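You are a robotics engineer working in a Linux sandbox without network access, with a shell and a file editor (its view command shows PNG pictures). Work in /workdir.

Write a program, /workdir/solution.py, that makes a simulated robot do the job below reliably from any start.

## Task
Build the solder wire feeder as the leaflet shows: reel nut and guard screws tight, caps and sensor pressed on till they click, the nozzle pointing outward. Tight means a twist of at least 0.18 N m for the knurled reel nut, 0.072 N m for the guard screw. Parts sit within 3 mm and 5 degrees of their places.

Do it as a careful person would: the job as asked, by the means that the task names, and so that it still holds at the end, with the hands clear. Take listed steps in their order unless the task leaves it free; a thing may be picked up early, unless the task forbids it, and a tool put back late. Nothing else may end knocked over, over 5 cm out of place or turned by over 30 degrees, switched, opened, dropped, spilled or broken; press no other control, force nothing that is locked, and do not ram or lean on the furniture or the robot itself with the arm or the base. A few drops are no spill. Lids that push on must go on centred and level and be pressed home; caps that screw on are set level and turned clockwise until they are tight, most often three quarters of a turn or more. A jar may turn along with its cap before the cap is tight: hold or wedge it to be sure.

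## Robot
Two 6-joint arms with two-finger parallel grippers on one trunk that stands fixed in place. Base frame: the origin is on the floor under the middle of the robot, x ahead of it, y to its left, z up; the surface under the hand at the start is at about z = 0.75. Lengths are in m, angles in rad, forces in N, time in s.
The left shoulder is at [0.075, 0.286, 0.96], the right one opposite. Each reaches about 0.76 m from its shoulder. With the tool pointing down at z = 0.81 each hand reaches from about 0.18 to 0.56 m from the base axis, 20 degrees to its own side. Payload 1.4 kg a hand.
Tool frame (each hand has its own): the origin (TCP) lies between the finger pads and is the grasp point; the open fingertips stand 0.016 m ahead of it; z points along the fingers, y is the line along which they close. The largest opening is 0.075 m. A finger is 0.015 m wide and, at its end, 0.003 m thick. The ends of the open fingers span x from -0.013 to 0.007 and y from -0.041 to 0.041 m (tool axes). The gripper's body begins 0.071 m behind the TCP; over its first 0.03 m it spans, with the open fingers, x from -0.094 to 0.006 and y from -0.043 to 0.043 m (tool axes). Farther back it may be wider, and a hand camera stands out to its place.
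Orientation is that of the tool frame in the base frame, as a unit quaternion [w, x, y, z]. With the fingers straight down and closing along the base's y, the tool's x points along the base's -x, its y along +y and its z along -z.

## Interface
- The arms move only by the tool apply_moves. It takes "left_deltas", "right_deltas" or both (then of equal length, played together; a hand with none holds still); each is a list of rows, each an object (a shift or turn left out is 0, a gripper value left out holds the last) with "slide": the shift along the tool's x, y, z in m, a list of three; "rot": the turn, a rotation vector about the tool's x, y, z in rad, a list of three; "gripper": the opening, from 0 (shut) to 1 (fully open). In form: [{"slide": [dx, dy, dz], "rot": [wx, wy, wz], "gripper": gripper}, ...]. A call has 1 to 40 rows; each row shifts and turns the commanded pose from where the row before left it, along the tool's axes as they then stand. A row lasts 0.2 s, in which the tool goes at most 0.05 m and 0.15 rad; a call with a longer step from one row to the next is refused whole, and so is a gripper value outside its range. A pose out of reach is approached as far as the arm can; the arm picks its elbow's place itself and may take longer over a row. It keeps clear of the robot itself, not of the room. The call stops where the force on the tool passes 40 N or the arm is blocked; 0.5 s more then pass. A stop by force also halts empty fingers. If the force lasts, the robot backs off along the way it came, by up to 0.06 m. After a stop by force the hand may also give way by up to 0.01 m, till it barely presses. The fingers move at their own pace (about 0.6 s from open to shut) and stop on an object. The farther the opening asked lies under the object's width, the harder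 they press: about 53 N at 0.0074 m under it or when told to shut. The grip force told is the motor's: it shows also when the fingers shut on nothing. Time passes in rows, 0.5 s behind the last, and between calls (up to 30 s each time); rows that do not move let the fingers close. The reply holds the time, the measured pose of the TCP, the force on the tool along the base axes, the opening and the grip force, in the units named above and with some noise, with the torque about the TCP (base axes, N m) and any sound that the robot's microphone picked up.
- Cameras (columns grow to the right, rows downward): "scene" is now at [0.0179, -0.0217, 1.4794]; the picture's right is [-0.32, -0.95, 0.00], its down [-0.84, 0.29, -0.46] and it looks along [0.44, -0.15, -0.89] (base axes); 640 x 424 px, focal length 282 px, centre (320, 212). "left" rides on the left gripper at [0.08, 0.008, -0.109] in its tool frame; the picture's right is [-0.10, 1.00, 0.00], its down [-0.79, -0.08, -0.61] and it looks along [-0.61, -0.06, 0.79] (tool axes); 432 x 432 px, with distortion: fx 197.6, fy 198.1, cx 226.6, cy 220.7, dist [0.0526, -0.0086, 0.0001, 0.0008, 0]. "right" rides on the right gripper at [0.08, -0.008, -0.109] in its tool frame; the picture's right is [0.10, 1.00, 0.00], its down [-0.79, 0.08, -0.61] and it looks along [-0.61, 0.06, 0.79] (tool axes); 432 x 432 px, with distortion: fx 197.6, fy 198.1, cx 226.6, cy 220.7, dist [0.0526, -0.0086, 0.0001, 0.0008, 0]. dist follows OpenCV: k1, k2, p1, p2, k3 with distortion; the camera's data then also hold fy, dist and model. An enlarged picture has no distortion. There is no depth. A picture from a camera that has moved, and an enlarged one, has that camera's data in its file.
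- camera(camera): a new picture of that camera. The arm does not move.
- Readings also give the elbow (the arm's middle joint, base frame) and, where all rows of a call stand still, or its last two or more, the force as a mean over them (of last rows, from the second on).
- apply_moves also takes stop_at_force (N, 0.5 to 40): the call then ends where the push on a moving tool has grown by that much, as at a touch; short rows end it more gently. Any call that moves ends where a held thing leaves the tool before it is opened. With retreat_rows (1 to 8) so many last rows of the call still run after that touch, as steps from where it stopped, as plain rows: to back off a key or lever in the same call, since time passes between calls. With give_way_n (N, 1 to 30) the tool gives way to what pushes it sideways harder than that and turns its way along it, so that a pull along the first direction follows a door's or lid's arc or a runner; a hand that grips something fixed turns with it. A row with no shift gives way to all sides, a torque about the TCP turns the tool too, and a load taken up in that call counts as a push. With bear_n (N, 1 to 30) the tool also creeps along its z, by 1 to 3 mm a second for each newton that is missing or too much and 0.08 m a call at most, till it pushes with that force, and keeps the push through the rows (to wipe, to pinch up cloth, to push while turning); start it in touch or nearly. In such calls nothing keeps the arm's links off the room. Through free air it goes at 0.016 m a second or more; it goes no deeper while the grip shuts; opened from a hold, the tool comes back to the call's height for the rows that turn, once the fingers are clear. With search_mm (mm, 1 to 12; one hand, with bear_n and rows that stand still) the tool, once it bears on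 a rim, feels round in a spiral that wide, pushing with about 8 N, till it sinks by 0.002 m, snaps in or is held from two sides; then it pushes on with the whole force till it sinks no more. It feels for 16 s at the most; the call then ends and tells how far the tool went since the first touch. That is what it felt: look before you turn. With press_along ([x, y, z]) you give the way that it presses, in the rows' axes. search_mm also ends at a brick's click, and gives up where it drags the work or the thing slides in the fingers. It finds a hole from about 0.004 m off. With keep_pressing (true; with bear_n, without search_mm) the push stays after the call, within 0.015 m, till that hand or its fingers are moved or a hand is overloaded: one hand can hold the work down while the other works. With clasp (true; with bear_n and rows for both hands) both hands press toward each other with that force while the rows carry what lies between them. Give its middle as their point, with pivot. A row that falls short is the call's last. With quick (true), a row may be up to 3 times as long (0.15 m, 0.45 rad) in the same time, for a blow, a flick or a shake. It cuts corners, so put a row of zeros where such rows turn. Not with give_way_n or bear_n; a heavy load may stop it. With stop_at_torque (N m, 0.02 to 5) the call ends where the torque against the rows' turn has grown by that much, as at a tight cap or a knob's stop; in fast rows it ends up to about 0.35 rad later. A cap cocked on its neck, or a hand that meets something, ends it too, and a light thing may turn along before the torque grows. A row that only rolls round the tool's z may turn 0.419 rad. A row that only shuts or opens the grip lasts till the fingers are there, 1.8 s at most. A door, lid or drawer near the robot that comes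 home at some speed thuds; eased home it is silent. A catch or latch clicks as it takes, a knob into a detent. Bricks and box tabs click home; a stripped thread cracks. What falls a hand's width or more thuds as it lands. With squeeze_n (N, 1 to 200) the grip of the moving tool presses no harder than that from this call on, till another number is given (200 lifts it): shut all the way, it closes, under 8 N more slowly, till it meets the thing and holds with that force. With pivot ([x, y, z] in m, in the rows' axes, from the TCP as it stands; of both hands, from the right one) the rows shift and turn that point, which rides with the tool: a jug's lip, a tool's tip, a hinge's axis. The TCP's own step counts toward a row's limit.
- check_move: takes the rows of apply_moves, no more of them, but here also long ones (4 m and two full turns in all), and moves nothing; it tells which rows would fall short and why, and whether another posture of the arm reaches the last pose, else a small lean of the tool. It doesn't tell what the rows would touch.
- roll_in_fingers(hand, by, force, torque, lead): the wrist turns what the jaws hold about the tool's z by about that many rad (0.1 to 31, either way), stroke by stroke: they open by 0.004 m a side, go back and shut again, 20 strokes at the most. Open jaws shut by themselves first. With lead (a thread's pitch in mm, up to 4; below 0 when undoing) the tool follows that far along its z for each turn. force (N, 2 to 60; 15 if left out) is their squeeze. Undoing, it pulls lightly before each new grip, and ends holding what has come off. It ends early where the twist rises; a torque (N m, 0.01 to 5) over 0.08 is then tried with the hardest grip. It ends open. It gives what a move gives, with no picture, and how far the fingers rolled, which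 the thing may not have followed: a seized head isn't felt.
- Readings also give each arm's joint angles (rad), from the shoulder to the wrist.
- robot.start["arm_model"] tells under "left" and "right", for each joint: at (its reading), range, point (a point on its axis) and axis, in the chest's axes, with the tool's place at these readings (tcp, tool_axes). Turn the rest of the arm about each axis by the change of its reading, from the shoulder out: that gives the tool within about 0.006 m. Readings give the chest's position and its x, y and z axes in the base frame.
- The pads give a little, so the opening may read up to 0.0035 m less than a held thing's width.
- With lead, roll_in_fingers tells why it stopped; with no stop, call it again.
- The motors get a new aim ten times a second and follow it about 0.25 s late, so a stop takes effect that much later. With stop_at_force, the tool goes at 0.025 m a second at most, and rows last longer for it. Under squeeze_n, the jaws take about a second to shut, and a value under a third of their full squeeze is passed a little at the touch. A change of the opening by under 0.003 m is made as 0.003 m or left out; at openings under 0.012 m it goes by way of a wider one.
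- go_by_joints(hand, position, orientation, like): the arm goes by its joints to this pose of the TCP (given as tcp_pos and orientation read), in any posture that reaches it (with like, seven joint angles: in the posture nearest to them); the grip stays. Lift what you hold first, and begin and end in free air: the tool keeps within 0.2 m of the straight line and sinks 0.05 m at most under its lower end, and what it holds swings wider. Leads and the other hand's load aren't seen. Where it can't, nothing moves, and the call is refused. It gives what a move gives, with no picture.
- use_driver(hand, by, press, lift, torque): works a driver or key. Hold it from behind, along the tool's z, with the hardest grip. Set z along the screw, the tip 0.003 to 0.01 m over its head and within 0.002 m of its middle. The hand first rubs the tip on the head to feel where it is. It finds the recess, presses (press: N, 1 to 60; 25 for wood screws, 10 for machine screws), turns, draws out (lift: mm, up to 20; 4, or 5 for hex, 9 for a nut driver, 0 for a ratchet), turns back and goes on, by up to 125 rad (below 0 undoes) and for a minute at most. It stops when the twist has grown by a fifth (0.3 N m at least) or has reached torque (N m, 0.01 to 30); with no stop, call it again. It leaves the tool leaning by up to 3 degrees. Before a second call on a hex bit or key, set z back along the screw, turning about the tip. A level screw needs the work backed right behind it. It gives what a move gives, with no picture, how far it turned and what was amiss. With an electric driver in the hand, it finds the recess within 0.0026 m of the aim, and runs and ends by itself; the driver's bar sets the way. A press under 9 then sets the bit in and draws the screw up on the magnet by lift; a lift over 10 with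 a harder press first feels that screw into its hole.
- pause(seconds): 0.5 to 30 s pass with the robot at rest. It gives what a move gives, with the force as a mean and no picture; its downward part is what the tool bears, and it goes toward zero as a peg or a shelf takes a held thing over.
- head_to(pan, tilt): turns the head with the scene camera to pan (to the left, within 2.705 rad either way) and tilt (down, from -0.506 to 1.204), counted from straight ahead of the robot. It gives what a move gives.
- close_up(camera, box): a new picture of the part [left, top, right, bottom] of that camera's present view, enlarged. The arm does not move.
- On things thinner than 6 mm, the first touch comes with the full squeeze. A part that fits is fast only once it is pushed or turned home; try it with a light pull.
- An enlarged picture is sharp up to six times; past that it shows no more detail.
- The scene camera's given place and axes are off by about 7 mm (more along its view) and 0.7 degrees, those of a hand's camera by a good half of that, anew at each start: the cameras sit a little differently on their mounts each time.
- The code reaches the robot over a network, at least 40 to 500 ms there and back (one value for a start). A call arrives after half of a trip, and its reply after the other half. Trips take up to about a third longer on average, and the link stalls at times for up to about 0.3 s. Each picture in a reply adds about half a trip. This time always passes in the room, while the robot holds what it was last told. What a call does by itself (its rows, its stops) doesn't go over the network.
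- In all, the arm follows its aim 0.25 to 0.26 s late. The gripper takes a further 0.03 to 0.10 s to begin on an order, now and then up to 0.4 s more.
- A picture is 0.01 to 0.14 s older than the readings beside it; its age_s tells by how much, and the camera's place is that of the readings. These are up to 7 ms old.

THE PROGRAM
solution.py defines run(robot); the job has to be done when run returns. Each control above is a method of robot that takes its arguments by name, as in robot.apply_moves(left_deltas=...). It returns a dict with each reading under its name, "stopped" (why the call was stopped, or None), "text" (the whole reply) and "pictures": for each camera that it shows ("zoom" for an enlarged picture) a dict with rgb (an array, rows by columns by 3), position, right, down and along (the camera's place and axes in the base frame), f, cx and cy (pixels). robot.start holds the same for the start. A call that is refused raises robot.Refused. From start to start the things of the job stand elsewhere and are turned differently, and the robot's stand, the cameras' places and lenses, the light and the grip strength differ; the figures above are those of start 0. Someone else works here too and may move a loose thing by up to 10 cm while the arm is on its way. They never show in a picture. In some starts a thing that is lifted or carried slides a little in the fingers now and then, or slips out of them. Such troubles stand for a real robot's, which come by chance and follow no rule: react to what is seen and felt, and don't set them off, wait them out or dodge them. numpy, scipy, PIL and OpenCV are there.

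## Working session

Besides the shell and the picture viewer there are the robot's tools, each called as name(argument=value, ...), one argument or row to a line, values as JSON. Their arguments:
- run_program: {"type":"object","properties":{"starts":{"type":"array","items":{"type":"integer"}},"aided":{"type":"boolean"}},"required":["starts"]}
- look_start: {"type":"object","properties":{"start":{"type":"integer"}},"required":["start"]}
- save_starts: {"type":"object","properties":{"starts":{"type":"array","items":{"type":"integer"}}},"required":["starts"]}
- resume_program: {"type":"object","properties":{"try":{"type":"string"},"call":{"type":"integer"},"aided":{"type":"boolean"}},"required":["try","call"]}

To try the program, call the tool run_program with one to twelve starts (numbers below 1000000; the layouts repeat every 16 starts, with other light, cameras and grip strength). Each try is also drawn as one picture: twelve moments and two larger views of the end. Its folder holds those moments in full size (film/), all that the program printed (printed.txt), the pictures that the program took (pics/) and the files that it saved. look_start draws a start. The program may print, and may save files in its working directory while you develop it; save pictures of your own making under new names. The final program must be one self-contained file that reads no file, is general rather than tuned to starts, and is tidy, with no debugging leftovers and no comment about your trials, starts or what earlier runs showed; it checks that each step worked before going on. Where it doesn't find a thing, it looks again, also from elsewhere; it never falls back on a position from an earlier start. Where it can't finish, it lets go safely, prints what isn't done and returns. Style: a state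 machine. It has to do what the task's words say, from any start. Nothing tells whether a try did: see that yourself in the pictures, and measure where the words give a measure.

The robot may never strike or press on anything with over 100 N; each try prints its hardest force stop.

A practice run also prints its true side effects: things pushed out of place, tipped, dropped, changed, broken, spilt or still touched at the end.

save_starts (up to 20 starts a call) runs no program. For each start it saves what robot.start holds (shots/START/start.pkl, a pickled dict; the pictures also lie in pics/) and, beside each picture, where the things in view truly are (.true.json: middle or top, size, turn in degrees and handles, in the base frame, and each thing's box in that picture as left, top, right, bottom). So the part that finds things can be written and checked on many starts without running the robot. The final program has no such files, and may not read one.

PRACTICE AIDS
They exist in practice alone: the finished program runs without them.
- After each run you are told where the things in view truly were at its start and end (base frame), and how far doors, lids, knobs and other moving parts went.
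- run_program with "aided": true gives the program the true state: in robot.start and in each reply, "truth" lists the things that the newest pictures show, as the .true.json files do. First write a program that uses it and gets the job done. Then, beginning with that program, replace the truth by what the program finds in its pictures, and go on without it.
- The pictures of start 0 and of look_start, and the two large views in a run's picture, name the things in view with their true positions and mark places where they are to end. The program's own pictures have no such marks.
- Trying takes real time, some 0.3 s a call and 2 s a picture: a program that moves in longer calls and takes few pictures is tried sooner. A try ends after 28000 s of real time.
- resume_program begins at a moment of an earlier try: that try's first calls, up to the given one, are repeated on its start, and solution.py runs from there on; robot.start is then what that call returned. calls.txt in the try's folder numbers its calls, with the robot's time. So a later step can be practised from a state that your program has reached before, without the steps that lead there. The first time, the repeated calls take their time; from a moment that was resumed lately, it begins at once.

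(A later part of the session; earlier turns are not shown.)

```bash
cd /workdir && cat src/b_shape.py src/c_view.py
```

```text
# ---------------------------------------------------------------- shapes

def circle(diameter, z, at=(0, 0), sides=36):
    a = np.arange(sides) * 2 * pi / sides
    return np.c_[at[0] + diameter / 2 * cos(a), at[1] + diameter / 2 * sin(a), z + 0 * a]


def rectangle(length, width, z, at=(0, 0), corner=0.0):
    points = []
    for k, (sx, sy) in enumerate(((1, 1), (-1, 1), (-1, -1), (1, -1))):
        for a in (k + np.linspace(0, 1, 4 if corner > 1.5 else 2 if corner else 1)) * pi / 2:
            points.append((at[0] + sx * (length / 2 - corner) + corner * cos(a),
                           at[1] + sy * (width / 2 - corner) + corner * sin(a), z))
    return np.array(points)


def cylinder(diameter, low, high, at=(0, 0), bevel=0.0, sides=36):
    rings = [(diameter - 2 * bevel, low), (diameter, low + bevel),
             (diameter, high - bevel), (diameter - 2 * bevel, high)]
    return np.vstack([circle(d, z, at, sides) for d, z in rings])


def block(length, width, low, high, at=(0, 0), bevel=0.0, corner=0.0):
    rings = [(bevel, low), (0, low + bevel), (0, high - bevel), (bevel, high)]
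    return np.vstack([rectangle(length - 2 * b, width - 2 * b, z, at, max(corner - b, 0))
                      for b, z in rings])


class Shape:
    """Convex solids and anticlockwise lines on their faces, given in mm, kept as points along edges.

    The first few solids may be bevelled boxes, whose edges show faintly between two faces as well."""

    def __init__(self, solids, marks=(), hidden=(), spacing=1.0, boxes=0):
        self.planes, self.corners, samples = [], [], []
        for owner, points in enumerate(list(solids) + list(hidden)):
            hull = ConvexHull(np.unique(np.round(points, 4), axis=0) * MM)
            self.planes.append(np.unique(np.round(hull.equations, 6), axis=0))
            self.corners.append(hull.points[hull.vertices])
            if owner >= len(solids):
                continue
            for face, others in enumerate(hull.neighbors):
                for k, other in enumerate(others):
                    one, two = hull.equations[[face, other], :3]
                    if other > face and one @ two < 0.9999:
                        ends = hull.points[np.delete(hull.simplices[face], k)]
                        for inner in (False, True)[:1 + (owner < boxes)]:
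                            samples += self.along(*ends, one, two, owner, spacing, inner)
        for line in marks:
            following = np.roll(line, -1, axis=0)
            face = unit(np.cross(line, following).sum(0))
            for a, b in zip(line * MM, following * MM):
                samples += self.along(a, b, face, face, -1, spacing, True)
        (self.point, self.tangent, self.face, self.other_face,
         self.owner, self.length, self.inner) = map(np.array, zip(*samples))
        self.cloud = np.vstack(self.corners)
        self.low, self.high = self.cloud.min(0), self.cloud.max(0)
        self.radius = norm(self.high - self.low) / 2
        self.middle = (self.low + self.high) / 2

    @staticmethod
    def along(a, b, face, other_face, owner, spacing, inner):
        count = max(1, round(norm(b - a) / (spacing * MM)))
        length = norm(b - a) / count * (0.2 if inner and owner >= 0 else 1)
        return [(a + (b - a) * (k + 0.5) / count, unit(b - a), face, other_face, owner, length, inner)
                for k in range(count)]

    def keep(self, chosen):
        for name in ("point", "tangent", "face", "other_face", "owner", "length", "inner"):
            setattr(self, name, getattr(self, name)[chosen])

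    def carrying(self, things):
        """This shape with others, placed in its frame, that hide its edges."""
        whole = copy(self)
        whole.planes = self.planes + [planes @ inv(place) - (0, 0, 0, 0.7 * MM)
                                      for shape, place in things for planes in shape.planes]
        whole.corners = self.corners + [apply(place, solid) for shape, place in things for solid in shape.corners]
        return whole

    def hides(self, eye, points, margin=0.0, owner=None):
        """Which points lie behind this shape as seen from the eye, all in the shape's frame."""
        hidden = np.zeros(len(points), bool)
        ray = eye - points
        if not (norm(np.cross(unit(ray), self.middle - points), axis=1) < self.radius + 2 * margin).any():
            return hidden
        for k, planes in enumerate(self.planes):
            start = points @ planes[:, :3].T + planes[:, 3] - margin
            rate = ray @ planes[:, :3].T
            cross = -start / np.where(abs(rate) < 1e-12, 1e-12, rate)
            enter = np.where(rate < 0, cross, 0).max(1).clip(0.004)
            leave = np.where(rate >= 0, cross, 1).min(1)
            hidden |= (enter < leave) & (True if owner is None else owner != k)
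        return hidden

    def edges(self, eye):
        """Indices of the points on outlines and marks that the eye sees."""
        ray = unit(eye - self.point)
        one, two = (ray * self.face).sum(1), (ray * self.other_face).sum(1)
        index = np.flatnonzero(np.where(self.inner, np.minimum(one, two) > 0.15, one * two < 0))
        return index[~self.hides(eye, self.point[index], owner=self.owner[index])]

    def juts_into(self, points):
        """Whether any solid but the first comes within 0.8 mm of one of these points."""
        return any(((points @ p[:, :3].T + p[:, 3]).max(1) < 0.8 * MM).any() for p in self.planes[1:])
# ---------------------------------------------------------------- pictures

def disc(radius):
    return cv2.getStructuringElement(cv2.MORPH_ELLIPSE, (2 * radius + 1,) * 2)


def grown(mask, pixels):
    change = cv2.dilate if pixels > 0 else cv2.erode
    return change(np.uint8(mask), disc(abs(round(pixels)))) > 0


def blobs(mask, least):
    """The outlines of the patches of at least that many pixels, largest first."""
    outlines = cv2.findContours(np.uint8(mask), cv2.RETR_LIST, cv2.CHAIN_APPROX_NONE)[0]
    outer = [line[:, 0] for line in outlines if -cv2.contourArea(line, True) >= least]
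    return sorted(outer, key=cv2.contourArea, reverse=True)


class View:
    """An undistorted picture and the pose of its camera."""

    def __init__(self, picture, camera):
        self.rgb, self.camera = np.float32(picture["rgb"]), camera
        self.f, self.centre = picture["f"], np.array([picture["cx"], picture["cy"]]) - 0.5
        self.size = np.array(self.rgb.shape[1::-1])

    @property
    def eye(self):
        return self.camera[:3, 3]

    def pixel(self, points):
        seen = apply(inv(self.camera), points)
        return seen[..., :2] / seen[..., 2:].clip(1e-3) * self.f + self.centre

    def ray(self, pixels):
        flat = (np.asarray(pixels, float) - self.centre) / self.f
        return np.concatenate([flat, np.ones_like(flat[..., :1])], -1) @ self.camera[:3, :3].T

    def on_level(self, pixels, z):
        ray = self.ray(pixels)
        return self.eye + ray * (z - self.eye[2]) / ray[..., 2:].clip(None, -1e-3)

    def holds(self, pixels, border=0):
        return ((pixels > border) & (pixels < self.size - 1 - border)).all(-1)

    def scale(self, point):
        """Pixels to the metre at that point."""
        return self.f / max(apply(inv(self.camera), point)[2], 0.02)

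    def cover(self, clouds, grow=0):
        """The pixels covered by the convex hull of each cloud of points."""
        out = np.zeros(self.rgb.shape[:2], np.uint8)
        for cloud in clouds:
            cloud = cloud[apply(inv(self.camera), cloud)[:, 2] > 0.01]
            if len(cloud) > 2:
                cv2.fillConvexPoly(out, cv2.convexHull(np.int32(self.pixel(cloud).clip(-2e4, 2e4) * 8)), 1, shift=3)
        return grown(out, grow)

    def mask(self, things, grow=0):
        return self.cover([apply(frame, solid) for shape, frame, *_ in things for solid in shape.corners], grow)

    @cached_property
    def tone(self):
        return cv2.GaussianBlur(np.sqrt(self.rgb + 6) * 16, (0, 0), 0.9)

    @cached_property
    def directions(self):
        """Per pixel, the doubled angle of the edge there, as a vector no longer than 1."""
        gx, gy = (cv2.Sobel(self.tone, cv2.CV_32F, *d) / 8 for d in ((1, 0), (0, 1)))
        xx, yy, xy = (gx * gx).sum(2), (gy * gy).sum(2), (gx * gy).sum(2)
        return np.dstack([xx - yy, 2 * xy]) / (xx + yy + 25)[..., None]

    @cached_property
    def tints(self):
        """Per pixel, the logs of green over red, of green over blue and of the brightness."""
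        red, green, blue = cv2.split(np.log(cv2.GaussianBlur(self.rgb, (0, 0), 1.0) + 8))
        return np.dstack([green - red, green - blue, (red + green + blue) / 3])

    @cached_property
    def green(self):
        """Which pixels show the bare green bench top."""
        over_red, over_blue = self.tints[..., 0], self.tints[..., 1]
        likely = (over_blue > -0.08) & (over_blue < 0.5)
        sample = over_red[likely & (over_red > 0.25)]
        return likely & (over_red > 0.6 * (np.median(sample) if sample.size else 0.45))

    def from_above(self, low, high, level, step):
        """This picture as a camera at the same place would take it looking straight down on a patch of a level."""
        x, y = np.meshgrid(np.arange(low[0], high[0], step), np.arange(high[1], low[1], -step))
        source = self.rgb if step * self.scale((x.mean(), y.mean(), level)) < 2 else cv2.blur(self.rgb, (3, 3))
        rgb = cv2.remap(source, np.float32(self.pixel(np.dstack([x, y, 0 * x + level]))), None, cv2.INTER_LINEAR)
        lens = dict(f=(self.eye[2] - level) / step, cx=(self.eye[0] - low[0]) / step + 0.5,
                    cy=(high[1] - self.eye[1]) / step + 0.5)
        return View(dict(lens, rgb=rgb), shift(*self.eye) @ rx(pi))

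    def cut(self, low, high):
        """The part of this view between two corners, in pixels."""
        low, high = np.int32(low).clip(0, self.size - 2), np.int32(high).clip(2, self.size)
        part = copy(self)
        for name in ("rgb", "tone", "directions", "tints", "green"):
            setattr(part, name, getattr(self, name)[low[1]:high[1], low[0]:high[0]])
        part.centre, part.size = self.centre - low, high - low
        return part

    def outline(self, shape, frame, others=(), most=700):
        """Visible edge points of a shape: in its own frame, in pixels, with their normals and lengths."""
        index = shape.edges(apply(inv(frame), self.eye))
        points = apply(frame, shape.point[index])
        keep = self.holds(self.pixel(points), 3)
        for other, where, margin in others:
            back = inv(where)
            keep[keep] = ~other.hides(apply(back, self.eye), apply(back, points[keep]), margin)
        index, points = index[keep], points[keep]
        step = len(index) // most + 1
        index, points = index[::step], points[::step]
        pixels = self.pixel(points)
        way = self.pixel(points + shape.tangent[index] @ frame[:3, :3].T * 1e-4) - pixels
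        length = norm(way, axis=1) * 1e4 * shape.length[index] * step
        return shape.point[index], pixels, unit(way)[:, ::-1] * (1, -1), length

    def nearest_edges(self, pixels, normals, reach):
        """Offset along each normal to the likeliest edge, and that edge's strength from 0 to 1."""
        half = int(2.5 * reach) + 3
        steps = np.arange(-half, half + 1)
        line = pixels[:, None] + steps[:, None] * normals[:, None]
        profile = 0
        for aside in (-1.2, 0, 1.2):
            at = np.float32(line + aside * (normals[:, None, ::-1] * (1, -1)))
            profile += cv2.remap(self.tone, at, None, cv2.INTER_LINEAR, borderMode=cv2.BORDER_REPLICATE) / 3
        slope = norm(profile[:, 2:] - profile[:, :-2], axis=2) / 2
        before, middle, after = slope[:, :-2], slope[:, 1:-1], slope[:, 2:]
        strength = middle ** 2 / (middle ** 2 + 25) * (middle >= before) * (middle > after)
        offset = steps[2:-2] + (before - after) / (2 * (before - 2 * middle + after)).clip(None, -1e-6)
        offset = np.where(strength > 0, offset, steps[2:-2])
        best = (strength * middle ** 0.5 * np.exp(-0.5 * (offset / reach) ** 2)).argmax(1)
        rows = np.arange(len(pixels))
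        return offset[rows, best], strength[rows, best]


def slide_match(view, shape, frame, others, span):
    """Shift a shape across the line of sight, by up to span, to where its edges fit best."""
    _, pixels, normals, length = view.outline(shape, frame, others)
    if len(pixels) < 8:
        return frame, 0.0
    middle = apply(frame, shape.middle)
    scale = view.scale(middle)
    radius = int(min(span * scale, 260)) + 2
    low = pixels.min(0).astype(int) - 1
    high = np.minimum(pixels.max(0).astype(int) + 3, view.size)
    stencil = np.zeros((high[1] - low[1], high[0] - low[0], 2), np.float32)
    doubled = np.c_[normals[:, 0] ** 2 - normals[:, 1] ** 2, 2 * normals[:, 0] * normals[:, 1]]
    column, row = np.int32(pixels - low + 0.5).T
    np.add.at(stencil, (row, column), doubled * length[:, None] / length.sum())
    flow = cv2.warpAffine(view.directions, np.c_[np.eye(2), radius - low], (high - low + 2 * radius).tolist(),
                          flags=cv2.INTER_NEAREST)
    score = cv2.matchTemplate(flow, stencil, cv2.TM_CCORR)
    steps = np.arange(-radius, radius + 1)
    score = cv2.GaussianBlur(score, (0, 0), 1.2) * (1 - 0.25 * (steps ** 2 + steps[:, None] ** 2) / radius ** 2)
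    _, best, _, place = cv2.minMaxLoc(score)
    move = view.camera[:3, :2] @ (np.array(place) - radius) / scale
    return shift(*move) @ frame, best


class Fit:
    """A shape's pose, fitted to the edges in one or more views.

    leeway is the doubt about the expected pose: along and about the given axes."""

    def __init__(self, views, shape, start, leeway, others=(), expected=None, axes=np.eye(3), reach=7.0):
        expected = start if expected is None else expected
        prior = np.diag(1 / np.square(leeway))
        self.pose, self.quality, self.length = start, 0.0, 0.0
        self.doubt = inv(prior)
        grain = np.clip(0.2 * MM * views[0].scale(apply(start, shape.middle)), 1, 1.6)
        for width in np.r_[np.geomspace(reach, 1.6 * grain, 6), np.array([1.4, 1.2, 1.2]) * grain]:
            middle = apply(self.pose, shape.middle)
            slopes, offsets, strengths, lengths = [], [], [], []
            for view in views:
                points, pixels, normals, length = view.outline(shape, self.pose, others)
                if len(points) < 4:
                    continue
                offset, strength = view.nearest_edges(pixels, normals, width)
                points = apply(self.pose, points)
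                depth = apply(inv(view.camera), points)[:, 2:]
                pull = np.c_[normals * view.f, -((pixels - view.centre) * normals).sum(1)] / depth
                pull = pull @ view.camera[:3, :3].T
                slopes.append(np.c_[pull @ axes, np.cross(points - middle, pull) @ axes])
                offsets.append(offset)
                strengths.append(strength)
                lengths.append(length)
            if not slopes:
                return
            slope, offset, strength, length = map(np.concatenate, (slopes, offsets, strengths, lengths))
            drift = np.r_[(middle - apply(expected, shape.middle)) @ axes,
                          rotvec(self.pose[:3, :3] @ expected[:3, :3].T) @ axes]
            step = np.zeros(6)
            for _ in range(4):
                miss = (offset - slope @ step) / (0.6 * width)
                weight = strength * length / 12 / (1 + miss ** 2) ** 2 / (0.5 * width) ** 2
                normal = slope.T @ (slope * weight[:, None]) + prior
                step = np.linalg.solve(normal, slope.T @ (weight * offset) - prior @ drift)
            self.pose = pose(rot(axes @ step[3:]), middle + axes @ step[:3]) @ shift(*-middle) @ self.pose
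        self.doubt = inv(normal)
        self.length = length.sum()
        matched = abs(offset - slope @ step) < 1.5 * grain
        self.quality = (length * np.minimum(2 * strength, 1) * matched).sum() / self.length

    @property
    def merit(self):
        return self.quality * np.sqrt(self.length)
```

```bash
cd /workdir && cat src/e_find.py; cat dev_tail.py; cat build.py; cat lg.py; cat dv.py; cat ed.py
```

```text
# ---------------------------------------------------------------- finding things

def sweep(view, shape, frame, yaws, span, others=()):
    """The places near a pose where a shape matches at each of some turns about its origin, best first."""
    found = [slide_match(view, shape, turned(frame, rz(yaw), frame[:3, 3]), others, span) for yaw in yaws]
    return [frame for frame, _ in sorted(found, key=lambda match: -match[1])]


def best_fit(view, shape, guesses, leeway, span, others=(), reach=10):
    fits = []
    for guess in guesses:
        start, _ = slide_match(view, shape, guess, others, span)
        rough = Fit([view], shape, start, leeway, others, reach=reach)
        fits.append(Fit([view], shape, rough.pose, leeway, others, expected=start, reach=4))
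    return max(fits, key=lambda fit: fit.quality)


SURVEY_LEEWAY = (0.02, 0.02, 0.012, 0.012, 0.012, 0.1)


def find_chassis(coarse, fine, level, shape, others, before=None):
    """The chassis anywhere on the bench; if it was seen before, it is still about the same way round."""
    middle = coarse.on_level(coarse.size / 2, level)
    plates = sweep(coarse, DECK_PLATE, shift(*middle), radians(np.arange(0, 180, 3)), 0.65)[:2]
    guesses = [plate @ rz(yaw) for plate in plates for yaw in (0, pi)]
    if before is not None:
        guesses = [before] + [guess for guess in guesses if gap(guess, before)[1] < pi / 2]
    return best_fit(fine, shape, guesses, SURVEY_LEEWAY, 0.01, others)


def find_tool_stand(coarse, fine, level):
    yellow = blobs((coarse.tints[..., 1] > 0.9) & (coarse.tints[..., 0] > -0.4), 100)
    if not yellow:
        return None
    driver = coarse.on_level(yellow[0].mean(0), level + 0.17) - 0.17 * UP
    guesses = sweep(coarse, TOOL_STAND, shift(*driver), radians(np.arange(0, 360, 5)), 0.04)[:2]
    return best_fit(fine, TOOL_STAND, guesses, SURVEY_LEEWAY, 0.01)


def bench_outline(view, level):
    """The corners of the convex part of the bench top that this view shows."""
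    patches = blobs(grown(grown(view.green, -3), 3), 0.03 * view.green.size)
    return view.on_level(cv2.convexHull(np.vstack(patches))[:, 0], level)


def colour_of(view, inside):
    """The tints of the pixels inside that aren't bench, against those of the bench around them."""
    own, around = inside & ~view.green, view.green & ~inside
    if own.sum() < 6 or around.sum() < 6:
        return None
    return np.median(view.tints[own], axis=0) - np.median(view.tints[around], axis=0)


def likeness(view, kind, fit, others):
    """How well a part lying on the bench in the fitted pose explains the picture, from 0 to 1."""
    part, mm = [(kind.shape, fit.pose)], view.scale(fit.pose[:3, 3]) * MM
    inside, known = view.mask(part, -0.4 * mm), view.mask(others, 1.5 * mm)
    ring = view.mask(part, 3.5 * mm) & ~view.mask(part, 1.5 * mm) & ~known
    if (inside & ~known).sum() > 0.25 * inside.sum():
        inside &= ~known
    colour = colour_of(view, inside)
    if colour is None or not ring.any():
        return 0.0
    filled = min(1.0, (~view.green[inside]).mean() / 0.65)
    shown = min(1.0, fit.length / (view.outline(kind.shape, fit.pose)[3].sum() + 1) / 0.5)
    return fit.quality * filled * shown * view.green[ring].mean() / (1 + (kind.mismatch(colour) / 3) ** 4)


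def fit_lying(view, kind, frame, span, others, height_doubt=0.003, yaws=None):
    """A part near that pose on the bench, at whatever turn: its likeness and pose."""
    middle, level = apply(frame, kind.shape.middle), apply(frame, kind.shape.cloud)[:, 2].min()
    half = (kind.shape.radius + span + 0.008) * view.scale(middle)
    view = view.cut(view.pixel(middle) - half, view.pixel(middle) + half)
    matches = [slide_match(view, kind.shape, turned(frame, rz(yaw), middle), others, span)
               for yaw in (kind.yaws(frame) if yaws is None else yaws)]
    likeliest = [match for match, _ in sorted(matches, key=lambda one: -one[1])[:3]]
    leeway = (0.01, 0.01, height_doubt, 0.008, 0.008, 1e-4 if kind.folds == ROUND and upright(frame) else 0.2)
    reach, fits = np.clip(1.5 * MM * view.scale(middle), 3, 10), []
    for guess in [standing(view, kind.shape, match, level) for match in likeliest] + [likeliest[0], matches[0][0]]:
        start, _ = slide_match(view, kind.shape, guess, others, 0.002)
        expected = standing(view, kind.shape, start, level)
        rough = Fit([view], kind.shape, start, leeway, others, expected, reach=reach)
        fits.append(Fit([view], kind.shape, rough.pose, leeway, others, expected, reach=4))
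    fit = max(fits, key=lambda one: one.merit)
    return likeness(view, kind, fit, others), fit.pose


def fit_held(view, kind, expected, tool, others):
    """A part between the fingers: near where it is expected, or wherever it has slid or swung to."""
    def refined(start, slide, swing):
        leeway = (slide, 0.0005, slide, 0.008, swing, 0.05 if kind.folds == 6 else 0.008)
        rough = Fit([view], kind.shape, start, leeway, others, axes=tool[:3, :3], reach=14)
        return Fit([view], kind.shape, rough.pose, leeway, others, start, tool[:3, :3], reach=4)

    pads = apply(tool, (0, 0, 0.01))
    swung = [turned(expected, pose(rot(angle * tool[:3, 1])), pads) for angle in radians(np.arange(-40, 41, 8))]
    matches = sorted((slide_match(view, kind.shape, frame, others, 0.008) for frame in swung), key=lambda one: -one[1])
    slid = max((refined(frame, 0.004, 0.1) for frame, _ in matches[:3]), key=lambda fit: fit.quality)
    plain = max((refined(frame, 0.002, 0.02) for frame in (expected, slide_match(view, kind.shape, expected, others, 0.005)[0])),
                key=lambda fit: fit.quality)
    fit = slid if slid.quality > plain.quality + 0.07 else plain
    fit.pose = expected @ kind.nearest_turn(inv(expected) @ fit.pose, np.eye(4))
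    return fit


def fit_on_axis(view, shape, frame, rises, others):
    """A part that may sit at any of these heights over a pose."""
    starts = [shift(z=rise) @ frame for rise in rises]
    starts.sort(key=lambda start: -slide_match(view, shape, start, others, 0.0015)[1])
    leeway, fits = (0.0007, 0.0007, 0.004, 0.02, 0.02, 0.03), []
    for start in starts[:3]:
        rough = Fit([view], shape, start, leeway, others, reach=12)
        fits.append(Fit([view], shape, rough.pose, leeway, others, start, reach=4))
    return max(fits, key=lambda fit: fit.quality)


def standing(view, shape, frame, level):
    """That pose, slid along the line of sight till the shape stands on that level."""
    ray = apply(frame, shape.middle) - view.eye
    return shift(*ray * (level - apply(frame, shape.cloud)[:, 2].min()) / min(ray[2], -0.01)) @ frame


def within_reach(point):
    return min(norm(point[:2] - shoulder(side)[:2]) for side in (1, -1)) < 0.72 and abs(point[1]) < 0.68


def find_parts(view, kinds, bench, others):
    """The parts of these kinds on the bench outline, as (likeness, kind, pose), and the mask of what is left."""
    level, found, others, tried = bench[0, 2], [], list(others), set()
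    mm = view.scale(view.on_level(view.size / 2, level)) * MM
    for _ in range(2):
        left = view.cover([bench], -1.5 * mm) & ~view.green & ~view.mask(others, 2 * mm)
        for patch in blobs(left, 12 * mm ** 2):
            if patch.tobytes() in tried or np.ptp(patch, axis=0).max() > 150 * mm or not within_reach(
                    view.on_level(patch.mean(0), level)):
                continue
            tried.add(patch.tobytes())
            best = max(readings_of(view, kinds, patch, level, others), key=lambda one: one[0], default=(0,))
            if best[0] > 0.4:
                found.append(best)
                others.append((best[1].shape, best[2], 0.0))
    return sorted(found, key=lambda one: -one[0]), left & ~view.mask(others, 2 * mm)


def readings_of(view, kinds, patch, level, others):
    """What a patch in the picture may be."""
    low, high = patch.min(0), patch.max(0)
    near = view.cut(low - 25, high + 25)
    inside = cv2.fillPoly(np.zeros(near.green.shape, np.uint8), [np.int32(patch + near.centre - view.centre)], 1)
    colour = colour_of(near, inside > 0)
    for kind in kinds:
        if colour is None or kind.mismatch(colour) > 4:
            continue
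        for rank, rest in enumerate(kind.rests):
            height = apply(rest, kind.shape.middle)[2]
            frame = shift(*view.on_level((low + high) / 2, level + height) - apply(rest, kind.shape.middle)) @ rest
            size = cv2.contourArea(cv2.convexHull(np.float32(view.pixel(apply(frame, kind.shape.cloud)))))
            if 0.2 < inside.sum() / size < 2.5:
                span = abs(norm(high - low) / 2 / view.scale(frame[:3, 3]) - kind.shape.radius) + 0.005
                score, place = fit_lying(view, kind, frame, span, others)
                yield score - 0.08 * (rank > 0), kind, place
                if score > 0.7:
                    break




# ================================================================ DEV
import pickle, io, base64, time, traceback, os, zlib
np.set_printoptions(precision=1, suppress=True, linewidth=200)
_print = print
KINDS = DISC, COLLAR, NUT, PINCH_ROLLER, DRIVE_ROLLER, REEL, CAP, INLET, NOZZLE, SENSOR, GUARD, SCREW
_carrying=Shape.carrying
def _carry(self,things):
    w=_carrying(self,things); w.load=[([k.shape for k in KINDS].index(s),p.tolist()) for s,p in things]; return w
Shape.carrying=_carry
class D: calls=0; log=open('log.txt','w'); fits=[]; job=None; n=0; shots=[]
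def print(*a):
    D.log.write('[%d %.0fs] '%(D.calls,D.job.link.reply['time_s'] if D.job else 0)+' '.join('%.1fmm'%(x*1000) if isinstance(x,np.floating) else str(x) for x in a)+'\n'); D.log.flush()
def _names():
    return {**{id(k):('kind',i) for i,k in enumerate(KINDS)},**{id(k):('step',i) for i,k in enumerate(STEPS)},**{id(k.shape):('shape',i) for i,k in enumerate(KINDS)},id(CHASSIS):('g','CHASSIS'),id(TOOL_STAND):('g','TOOL_STAND'),id(DECK_PLATE):('g','DECK_PLATE'),
            **{id(v):('g',k) for k,v in globals().items() if isinstance(v,type) and v.__module__==__name__}}
def dumps(obj,robot=None):
    names=_names()
    class P(pickle.Pickler):
        def persistent_id(self,o):
            if robot is not None and o is robot: return ('robot',0)
            if type(o) is Shape and hasattr(o,'load'): return ('asm',o.load)
            if type(o) is Shape and id(o) not in names: return ('jaws',getattr(o,'width',75))
            return names.get(id(o))
    f=io.BytesIO(); P(f).dump(obj); return f.getvalue()
def loads(b,robot=None):
    class U(pickle.Unpickler):
        def persistent_load(self,p):
            t,i=p
            return robot if t=='robot' else KINDS[i] if t=='kind' else STEPS[i] if t=='step' else KINDS[i].shape if t=='shape' else jaws_shape(i) if t=='jaws' else CHASSIS.carrying([(KINDS[k].shape,np.array(p)) for k,p in i]) if t=='asm' else globals()[i]
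    return U(io.BytesIO(b)).load()
_js=jaws_shape
def jaws_shape(w):
    s=_js(w); s.width=w; return s
_call=Link.__call__
def _logged(self,control,**a):
    D.calls+=1
    r=_call(self,control,**a)
    extra=[l for l in r['text'].split('\n') if not any(l.startswith(p) for p in ('time_s','left_','right_','chest','head pan','left joints allow','right joints allow','stops so far','hardest press'))]
    if control not in('close_up','camera') and (r['stopped'] or extra) and 'torque grew' not in (r['stopped'] or ''): print('  ',control,{k:v for k,v in a.items() if 'deltas' not in k and k!='press_along'},'->',(' | '.join(extra) or r['stopped']).replace('; the commanded pose is now the measured one','')[:400])
    if 'truth' in r: D.truth=r['truth']
    return r
Link.__call__=_logged
_look=Arm.look
def _looked(self,*a,**k):
    p=self.read; v=_look(self,*a,**k)
    v.tag=D.calls; v.tool=self.tool; v.width=self.width; return v
Arm.look=_looked
def keep_view(name,view,**data):
    if not hasattr(view,'tag'): return
    f='v%03d'%view.tag
    if not os.path.exists(f+'.jpg'): cv2.imwrite(f+'.jpg',np.uint8(view.rgb)[...,::-1],[cv2.IMWRITE_JPEG_QUALITY,98,cv2.IMWRITE_JPEG_SAMPLING_FACTOR,cv2.IMWRITE_JPEG_SAMPLING_FACTOR_444])
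    D.shots.append(dict(data,name=name,tag=view.tag,f=view.f,cx=view.centre[0]+.5,cy=view.centre[1]+.5,camera=view.camera,tool=view.tool,width=view.width))
def delta(a,b,m=np.zeros(3),ax=np.eye(3)): return '%s %s'%((apply(a,m)-apply(b,m))@ax*1000,degrees(rotvec(a@inv(b)))@ax)
_fl=fit_lying
def fit_lying(view,kind,frame,span,others,*a,**k):
    s,T=_fl(view,kind,frame,span,others,*a,**k)
    if hasattr(view,'tag') and view.size[0]==432:
        print('   lying',kind.name,'%.2f'%s,delta(kind.nearest_turn(T,frame),frame,kind.shape.middle)); keep_view('lying',view,kind=kind,shape=kind.shape,start=frame,pose=T,others=others,q=s)
    return s,T
_fh=fit_held
def fit_held(view,kind,expected,tool,others,*a,**k):
    F=_fh(view,kind,expected,tool,others,*a,**k)
    print('   held',kind.name,'%.2f w%.1f'%(F.quality,view.width*1000),delta(F.pose,expected,kind.shape.middle,tool[:3,:3])); keep_view('held',view,kind=kind,shape=kind.shape,start=expected,pose=F.pose,others=others,q=F.quality)
    return F
_Fi=Fit.__init__
def _fi(self,views,shape,start,leeway,others=(),*a,**k):
    _Fi(self,views,shape,start,leeway,others,*a,**k); self.view=views[0]; self.args=dict(shape=shape,start=start,others=others); D.last=self
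Fit.__init__=_fi
_learn=Calibration.learn
def _learned(self,arm,fit):
    print('   chassis',arm.name,'%.2f %d'%(fit.quality,fit.length),delta(fit.pose,self.chassis(),apply(inv(fit.pose),arm.tool[:3,3])))
    keep_view('chassis',fit.view,pose=fit.pose,q=fit.quality,**fit.args); _learn(self,arm,fit)
Calibration.learn=_learned
_sc=Cell.sight_chassis
def _sighted(self,*a,**k):
    r=_sc(self,*a,**k)
    if r is None: F=D.last; print('   chassis NOT SEEN %.2f %d'%(F.quality,F.length)); keep_view('nochassis',F.view,pose=F.pose,q=F.quality,**F.args)
    return r
Cell.sight_chassis=_sighted
_settle=Arm.settle
def _settled(self,goal,*a,**k):
    c=D.calls; r=_settle(self,goal,*a,**k); (r and D.calls-c<4) or print('   settle',D.calls-c,r,delta(self.tool,goal)); return r
Arm.settle=_settled
def tilt_of(T): return round(degrees(np.arctan2(-T[2,0],-T[2,2])))
RESUME=None; SKIP=True; D.troubles=[]
Link.clicks=0
def hook(job,state): return state
def run(robot):
    if RESUME:
        D.calls,name,job=loads(zlib.decompress(base64.b64decode(RESUME)),robot); job.link.reply={**job.link.reply,**robot.start}; state=getattr(job,name)
    else: job=Job(robot); state=job.begin
    D.job=job; states={}; t0=time.time()
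    try:
        while state:
            state=hook(job,state)
            if not state: break
            name=state.__name__; txt=''
            if name=='pick': m=job.move; txt='%s %s cost %.1f %s tilt %d>%d %s'%(job.part.kind.name,job.part.pose[:3,3]*1000,m.cost,m.arm.name,tilt_of(job.part.pose@m.approach),0 if m.goal is None else tilt_of(m.goal@m.grip),'SNATCH %d'%degrees(gap(m.askew,m.grip)[1]) if m.goal is None else 'mount' if m.rest is None else 'stage %s'%(m.rest[:2,3]*1000))
            if name not in('stroke','choose'): print(name.upper(),txt)
            if getattr(job,'picture',None) is None:
                keep=job.link.reply; job.link.reply={k:v for k,v in keep.items() if k not in('pictures','truth','arm_model')}; states[D.calls,name]=zlib.compress(dumps((D.calls,name,job),robot)); job.link.reply=keep
            state=job.advance(state)
            if state and state.__name__=='give_up': print('TROUBLE',job.trouble); D.troubles.append(str(job.trouble))
            if state and state.__name__=='finish' and job.trouble and SKIP and job.todo and len(D.troubles)<4 and job.hiding is not None:
                job.trouble=None; s=job.todo.pop(0); job.todo=[t for t in job.todo if t is not s]; state=job.choose
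            if name in('take_stock','search'): print('   stock',len(job.loose),'missing',[k.name for k in job.missing()])
    except Exception as e:
        print(traceback.format_exc()); _print('ERROR',repr(e))
    finally:
        open('views.pkl','wb').write(dumps(D.shots)); pickle.dump(states,open('states.pkl','wb'))
        _print(D.troubles,'left',len(job.todo),'calls',D.calls,'sim %.0fs real %.0fs'%(job.link.reply['time_s'],time.time()-t0))
import sys,glob,pickle,base64
# build.py            final program
# build.py dev [exp.py] [RUNDIR CALL STATE]
src=''.join(open(f).read().rstrip('\n')+'\n\n\n' for f in sorted(glob.glob('/workdir/src/[a-z]_*.py'))).rstrip('\n')+'\n'
a=sys.argv[1:]
if a:
    src+=open('/workdir/dev_tail.py').read(); a=a[1:]
    if a and a[0].endswith('.py'): src+=open(a[0]).read(); a=a[1:]
    if a:
        S=pickle.load(open(glob.glob(f'/workdir/runs/{a[0]}*/states.pkl')[0],'rb')); k=[k for k in S if k[0]==int(a[1]) and (len(a)<3 or k[1]==a[2])][0]
        src+='RESUME=%r\n'%base64.b64encode(S[k]).decode(); print('resume',k)
open('/workdir/solution.py','w').write(src); compile(src,'s','exec'); print(len(src.split('\n')),'lines')
import sys,re,glob
# lg.py RUN [from to]  : full lines in range;  without range: one line per pick
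f=glob.glob('/workdir/runs/%s*/log.txt'%sys.argv[1])[0]; L=[l for l in re.sub(r'( \| )?(stops so far|hardest press)[^|\n]*?(?= \||\n)','',open(f).read()).replace('->  | ','-> ').split('\n') if not l.endswith('-> ')]
def sq(s): return re.sub(r'\[ +','[',re.sub(r' +',' ',s)).replace('-0. ','0 ').replace('. ',' ').replace('.]',']').replace(' ]',']')
if sys.argv[2:]:
    for l in L:
        m=re.match(r'\[(\d+) (\d+)s\]',l)
        if not m or int(sys.argv[2])<=int(m.group(1))<=int(sys.argv[3]): print(sq(re.sub(r'^\[(\d+) \d+s\]',r'\1',l))[:230])
else:
    out=''; n=0
    for l in L:
        m=re.match(r'\[(\d+) (\d+)s\] (.*)',l)
        if not m: out+='\n'+l if l else ''; continue
        c,t,r=m.groups(); w=r.split()
        if n and w[0]!='turned': out+=' (%d strokes %s)'%(n,last); n=0
        if w[0]=='turned': n+=1; last=w[3]
        elif w[0]=='PICK': out+='\n%s %ss %s'%(c,t,re.sub(r'\[.*?\] cost ','',r[5:],count=1).replace('right tilt ','r').replace('left tilt ','l').replace(' mount',''))
        elif w[0]=='FASTEN': out+='\n%s %ss FASTEN'%(c,t)
        elif w[0] in('MISS','LOST','SURVEY','REPLAN','SET_ASIDE','GIVE_UP'): out+=' %s@%s'%(w[0],c)
        elif w[0] in('INSERT','SEARCH'): out+=' '+w[0][0]
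        elif w[0]=='TROUBLE' or w[0]=='The': out+=' '+r
        elif w[0]=='seated': out+=' seat'+w[1]+'/'+re.search(r'\[(.*?)\]',r).group(1).split()[2]
        elif w[0]=='turning': out+=' '+' '.join(w[1:])
        elif w[0]=='stock' and '[]' not in r: out+=' '+r.split('missing')[1]
        elif 'NOT SEEN' in r: out+=' NOCHASSIS@'+c
        elif w[0] in('lying','held') and float(re.search(r' (\d\.\d\d)',r).group(1))<.6: out+=' %s%s@%s'%(w[0],re.search(r' (\d\.\d\d)',r).group(1),c)
        elif '->' in r: out+=' snap%s'%re.search(r'\d+',r).group() if r.endswith('heard: snap') and 'bear' in r else ' search@'+c if 'search_mm' in r else ' {%s@%s}'%(r.split('->')[1].strip()[:70],c)
    print(sq(out))
import pickle, json, glob, os, sys
_g={'__name__':'sol'}
for _f in sorted(glob.glob('/workdir/src/[a-z]_*.py')): exec(compile(open(_f).read(),_f,'exec'),_g)
_g['KINDS']=tuple(_g[k] for k in 'DISC COLLAR NUT PINCH_ROLLER DRIVE_ROLLER REEL CAP INLET NOZZLE SENSOR GUARD SCREW'.split())
globals().update({k:v for k,v in _g.items() if k!='__name__'})
def campose(pic): return camera_pose(pic)
def ortho(T): return T
def view_of(pic): return View(pic,campose(pic))
def view_file(f):
    p=json.load(open(f+'.json')); p['rgb']=cv2.imread(f+'.png')[...,::-1].copy(); return view_of(p)
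def loads(b,robot=None):
    import io
    class U(pickle.Unpickler):
        def persistent_load(self,p):
            t,i=p
            return robot if t=='robot' else KINDS[i] if t=='kind' else STEPS[i] if t=='step' else KINDS[i].shape if t=='shape' else jaws_shape(i) if t=='jaws' else CHASSIS.carrying([(KINDS[k].shape,np.array(p)) for k,p in i]) if t=='asm' else _g[i]
    return U(io.BytesIO(b)).load()
def rundir(r): return glob.glob(f'/workdir/runs/{r}*')[0]
def shots(r):
    d=rundir(r); S=loads(open(d+'/views.pkl','rb').read())
    for s in S: s['view']=View(dict(s,rgb=cv2.imread(d+'/v%03d.jpg'%s['tag'])[...,::-1]),s['camera'])
    return S
def state(r,call,name=None):
    import zlib
    S=pickle.load(open(rundir(r)+'/states.pkl','rb')); k=[k for k in S if k[0]==call and name in(None,k[1])][0]
    return loads(zlib.decompress(S[k]))[2]
def delta(a,b,m=np.zeros(3),ax=np.eye(3)): return '%s %s'%((apply(a,m)-apply(b,m))@ax*1000,degrees(rotvec(a@inv(b)))@ax)
def draw(v,items,k=1,others=(),text=''):
    im=cv2.resize(np.uint8(v.rgb.clip(0,255)),None,fx=k,fy=k,interpolation=cv2.INTER_CUBIC)
    for sh,T in items:
        _,px,n,l=v.outline(sh,T,others,most=5000)
        for p in px: cv2.circle(im,tuple(np.int32(((p+.5)*k-.5)*8)),4,(255,0,255),-1,cv2.LINE_AA,3)
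    cv2.putText(im,text,(4,16),0,.55,(255,255,0),2)
    return im
def sheet(ims,cols,f='/workdir/tmp/a.png',scale=1):
    h=max(i.shape[0] for i in ims); w=max(i.shape[1] for i in ims)
    M=np.zeros((h*((len(ims)+cols-1)//cols),w*cols,3),np.uint8)
    for k,i in enumerate(ims): M[k//cols*h:k//cols*h+i.shape[0],k%cols*w:k%cols*w+i.shape[1]]=i
    if scale!=1: M=cv2.resize(M,None,fx=scale,fy=scale,interpolation=cv2.INTER_AREA)
    cv2.imwrite(f,M[...,::-1])
np.set_printoptions(precision=2,suppress=True,linewidth=170)
def sub(f,a,b):
    f='/workdir/src/'+f+'.py' if '.' not in f else f
    s=open(f).read(); assert s.count(a)==1,(f,s.count(a),a); open(f,'w').write(s.replace(a,b))
def between(f,a,b,new):
    f='/workdir/src/'+f+'.py' if '.' not in f else f
    s=open(f).read(); assert s.count(a)==1,(f,s.count(a),a); i=s.index(a); j=len(s) if b is None else s.index(b,i+len(a)); open(f,'w').write(s[:i]+new+s[j:])
```

View /workdir/start0/pics/000_scene.png

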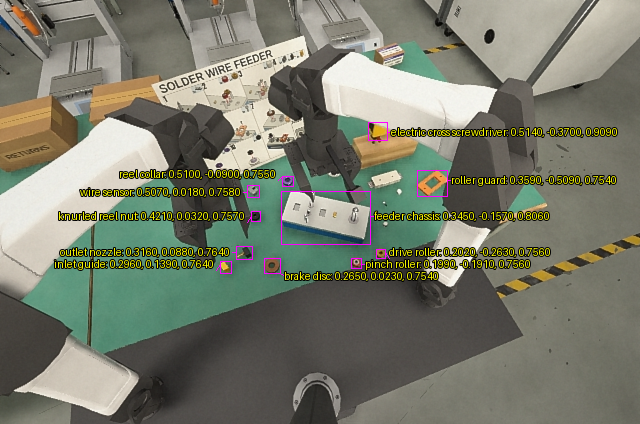

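```bash
cd /workdir && ls runs | tail -12; for r in 021_start58 021_start50; do echo == $r; python lg.py $r | cut -c1-330; done; cat t31.py t32.py t33.py
```

```text
014_start13
015_start13
016_start13
017_start13
018_start13
019_start32
020_start32
021_start49
021_start50
021_start58
021_start60
022_start49
== 021_start58
 SURVEY@6 ['guard screw'] S ['guard screw'] S ['guard screw'] S ['guard screw'] S ['guard screw'] S ['guard screw'] S ['guard screw'] S lying0.50@45 ['guard screw'] S ['guard screw'] S ['guard screw'] S ['guard screw'] S lying0.32@56 lying0.29@56 ['guard screw'] S ['guard screw'] S ['guard screw'] S ['guard screw'] S lying0.17@6
79 240s pinch roller 0.1 r0>0 I seat0.99/0.1
99 271s drive roller 0.3 r-10>-10 I I seat0.89/-3.5
131 322s roller cap 0.1 r0>0 I snap12 seat0.77/1.3
152 363s roller cap 1.3 r-20>-20 I snap12 seat0.91/2.4
172 399s sensor 6.4 l0>0 stage [321.6 317.1]
186 434s sensor 3.7 l-30>44 stage [370 -0]
199 459s sensor 0.1 r0>0 I snap30 {stopped in row 1 (right hand): the force on the tool passed its limit @220} seat0.77/0.1
223 502s inlet guide 0.2 r0>0 I seat0.88/-0.8
243 536s nozzle 3.1 l0>0 stage [359.2 -6.1] MISS@250
253 559s nozzle 3.2 l20>20 stage [361.2 -2.6]
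267 581s nozzle 0.5 r20>20 I seat0.85/-0.9
289 620s guard 0.2 r0>0 I seat0.93/-0.8
307 657s guard screw 1.8 r-20>59 lying0.59@312 REPLAN@319 I seat0.95/-3.3
329 700s guard screw 4.0 r0>79 lying0.56@331 lying0.24@331 I seat1.00/-3.
348 739s FASTEN right 200 10 (15 strokes 2210) seat0.95/-0.3
427 1033s FASTEN right 200 10 (13 strokes 2229) seat0.88/-0.4
505 1306s brake disc 2.5 r-30>-30 I search@520 seat1.00/0.5
526 1365s reel 0.6 r0>0 MISS@527
530 1378s reel 0.6 r0>0 I seat0.85/2.
551 1418s collar 2.0 l28>28 I seat0.93/-0.3
571 1455s reel nut 0.2 r0>0 I {heard: thud, thud@590} seat0.25/-7.6
592 1498s FASTEN right 200 0
601 1519s FASTEN right 200 0
611 1536s FASTEN right 200 0
621 1553s FASTEN right 200 0
630 1568s FASTEN right 200 0
639 1583s FASTEN right 200 0
646 1597s FASTEN TROUBLE the reel nut can't be gripped to turn it GIVE_UP@646 The feeder is built.
== 021_start50
 SURVEY@6 S
29 51s pinch roller 1.9 r-10>-10 {stopped in row 15 (right hand): the force on the tool passed its limit@31} MISS@31
34 93s pinch roller 2.6 r0>0 MISS@35
38 98s pinch roller 3.4 r28>28 lying0.00@40 lying0.00@40 SURVEY@40 S
51 112s pinch roller 0.2 r10>10 lying0.25@53 lying0.19@53 SURVEY@53 S
64 156s pinch roller 0.2 r10>10 MISS@71
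74 203s pinch roller 0.2 r9>10 I seat0.99/-0.1
92 225s drive roller 0.3 r0>0
94 232s drive roller 0.3 r0>0 I seat0.93/-1.1
114 262s roller cap 0.3 r0>0 I {heard: snap@126} seat0.75/1.5
131 288s roller cap 1.6 r-20>-20 I {heard: snap@143} seat0.84/2.4
148 312s sensor 6.0 r40>-30 stage [270 -250] lying0.55@150 lying0.17@150 lying0.20@150 lying0.36@150
163 353s sensor 0.6 r10>10 I I {heard: snap@192} seat0.77/0.7
197 400s inlet guide 0.6 r10>10 I seat0.87/0.
216 431s nozzle 1.5 r28>28 I seat0.83/-0.4
236 461s guard 0.1 r0>0 I seat0.90/-1.2
254 496s guard screw 0.1 r-17>0 SNATCH 1 lying0.42@256
256 511s guard screw 1.2 r44>-35 MISS@265
268 532s guard screw 2.7 r44>-35 MISS@278
281 548s guard screw 3.8 r0>0 stage [311.4 27.7]
298 577s guard screw 1.2 r44>-35 {the right forearm leant on something, up to 46 N | stopped in row 32 (@310} I {the right forearm leant on something, up to 43 N | stopped in row 3 (r@313} {the right forearm leant on something, up to 39 N | stopped in row 12 (@314} search@315 seat0.24/-5.1
320 615s guard screw 4.1 r0>0 stage [311.4 27.7]
338 644s guard screw 1.4 r44>-35 {the right forearm leant on something, up to 14 N@351} I {the right forearm leant on something, up to 22 N@354} {the right forearm leant on something, up to 27 N@355} {the right forearm leant on something, up to 34 N@356} {the right forearm leant on something, up to 41 N@357} {the right forearm l
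390 745s guard screw 1.4 r44>-35 {the right forearm leant on something, up to 18 N@404} I {the right forearm leant on something, up to 21 N@407} {the right forearm leant on something, up to 25 N@408} {the right forearm leant on something, up to 31 N@409} {the right forearm leant on something, up to 37 N@410} {the right forearm l
441 841s FASTEN right 200 0
452 866s FASTEN right 200 0
463 881s FASTEN right 200 0
474 896s FASTEN right 200 0
483 909s FASTEN right 200 0
494 924s FASTEN right 200 0
504 938s FASTEN TROUBLE the guard screw can't be gripped to turn it GIVE_UP@504
504 938s FASTEN right 200 0
513 951s FASTEN right 200 0
522 964s FASTEN right 200 0
532 978s FASTEN right 200 0
543 994s FASTEN right 200 0
553 1008s FASTEN right 200 0
564 1023s FASTEN TROUBLE the guard screw can't be gripped to turn it GIVE_UP@564
564 1023s brake disc 2.1 r-20>-20 I seat1.00/0.7
584 1056s reel 0.1 r0>0 I search@599 seat0.83/0.9
604 1092s collar 0.4 r0>0 I seat0.89/0.9
622 1118s reel nut 0.7 l-10>-10 I seat0.79/-0.7
643 1152s FASTEN right 200 0 (15 strokes 2660) seat0.63/-0.3 The feeder is built.
from dv import *
ims=[]
for a in sys.argv[1:]:
    r,tags=a.split(':'); S=shots(r)
    for s in S:
        if any(int(t.split('-')[0])<=s['tag']<=int(t.split('-')[-1]) for t in tags.split(',')): ims.append(draw(s['view'],[(s['shape'],s['pose'])],others=s['others'],text='%s %d %s %.2f'%(r[-2:],s['tag'],s['name'],s['q'])))
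n=len(ims); sheet(ims,min(n,3) if n<7 else 4 if n<13 else 6,scale=1 if n<7 else .85 if n<13 else .7)
from dv import *
j=state(sys.argv[1],int(sys.argv[2])); print('stand',None if j.stand is None else j.stand[:3,3],'level',j.level,[np.r_[degrees(a.offsets[:6]),a.offsets[6:9]*1000] for a in j.arms])
rel=j.relief(); h=rel.layers[1]; im=cv2.applyColorMap(np.uint8(np.sqrt(((h-.75)/.25).clip(0,1))*255),cv2.COLORMAP_VIRIDIS)[...,::-1][::-1,::-1][::2,::2].copy()
f=sorted(glob.glob(rundir(sys.argv[1])+'/film/*'))
sheet([im]+[cv2.imread(f[int(k)])[...,::-1] for k in sys.argv[3:]],2)
print([os.path.basename(x) for x in f])
from dv import *
import zlib
np.set_printoptions(precision=0)
S=pickle.load(open(rundir('021_start50')+'/states.pkl','rb'))
for k in S:
    if k[0] in (29,31,35,312,353,406,416,429):
        j=loads(zlib.decompress(S[k]))[2]; a=j.arms[0]; fo,wr,to=links(1,a.joints+a.offsets[:6])
        B=inv(j.stand)
        print(k,'elbow',apply(B,fo[:3,3])*1000,'j4',apply(B,wr[:3,3])*1000,'j5',apply(B,apply(wr,(0,0,-WRIST_DROP)))*1000,'tcp',apply(B,to[:3,3])*1000,degrees(a.joints), 'cam',apply(B,apply(to,(.089,0,-.122)))*1000)
        if k[0]==29: print(j.chassis[:3,3]*1000,j.stand[:3,3]*1000,degrees(rotvec(j.stand)),[(p.kind.name[:5],p.middle*1000) for p in j.loose]); T=j.part.pose@j.move.grip; print(apply(B,T[:3,3])*1000,degrees(a.solve(T)))
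```

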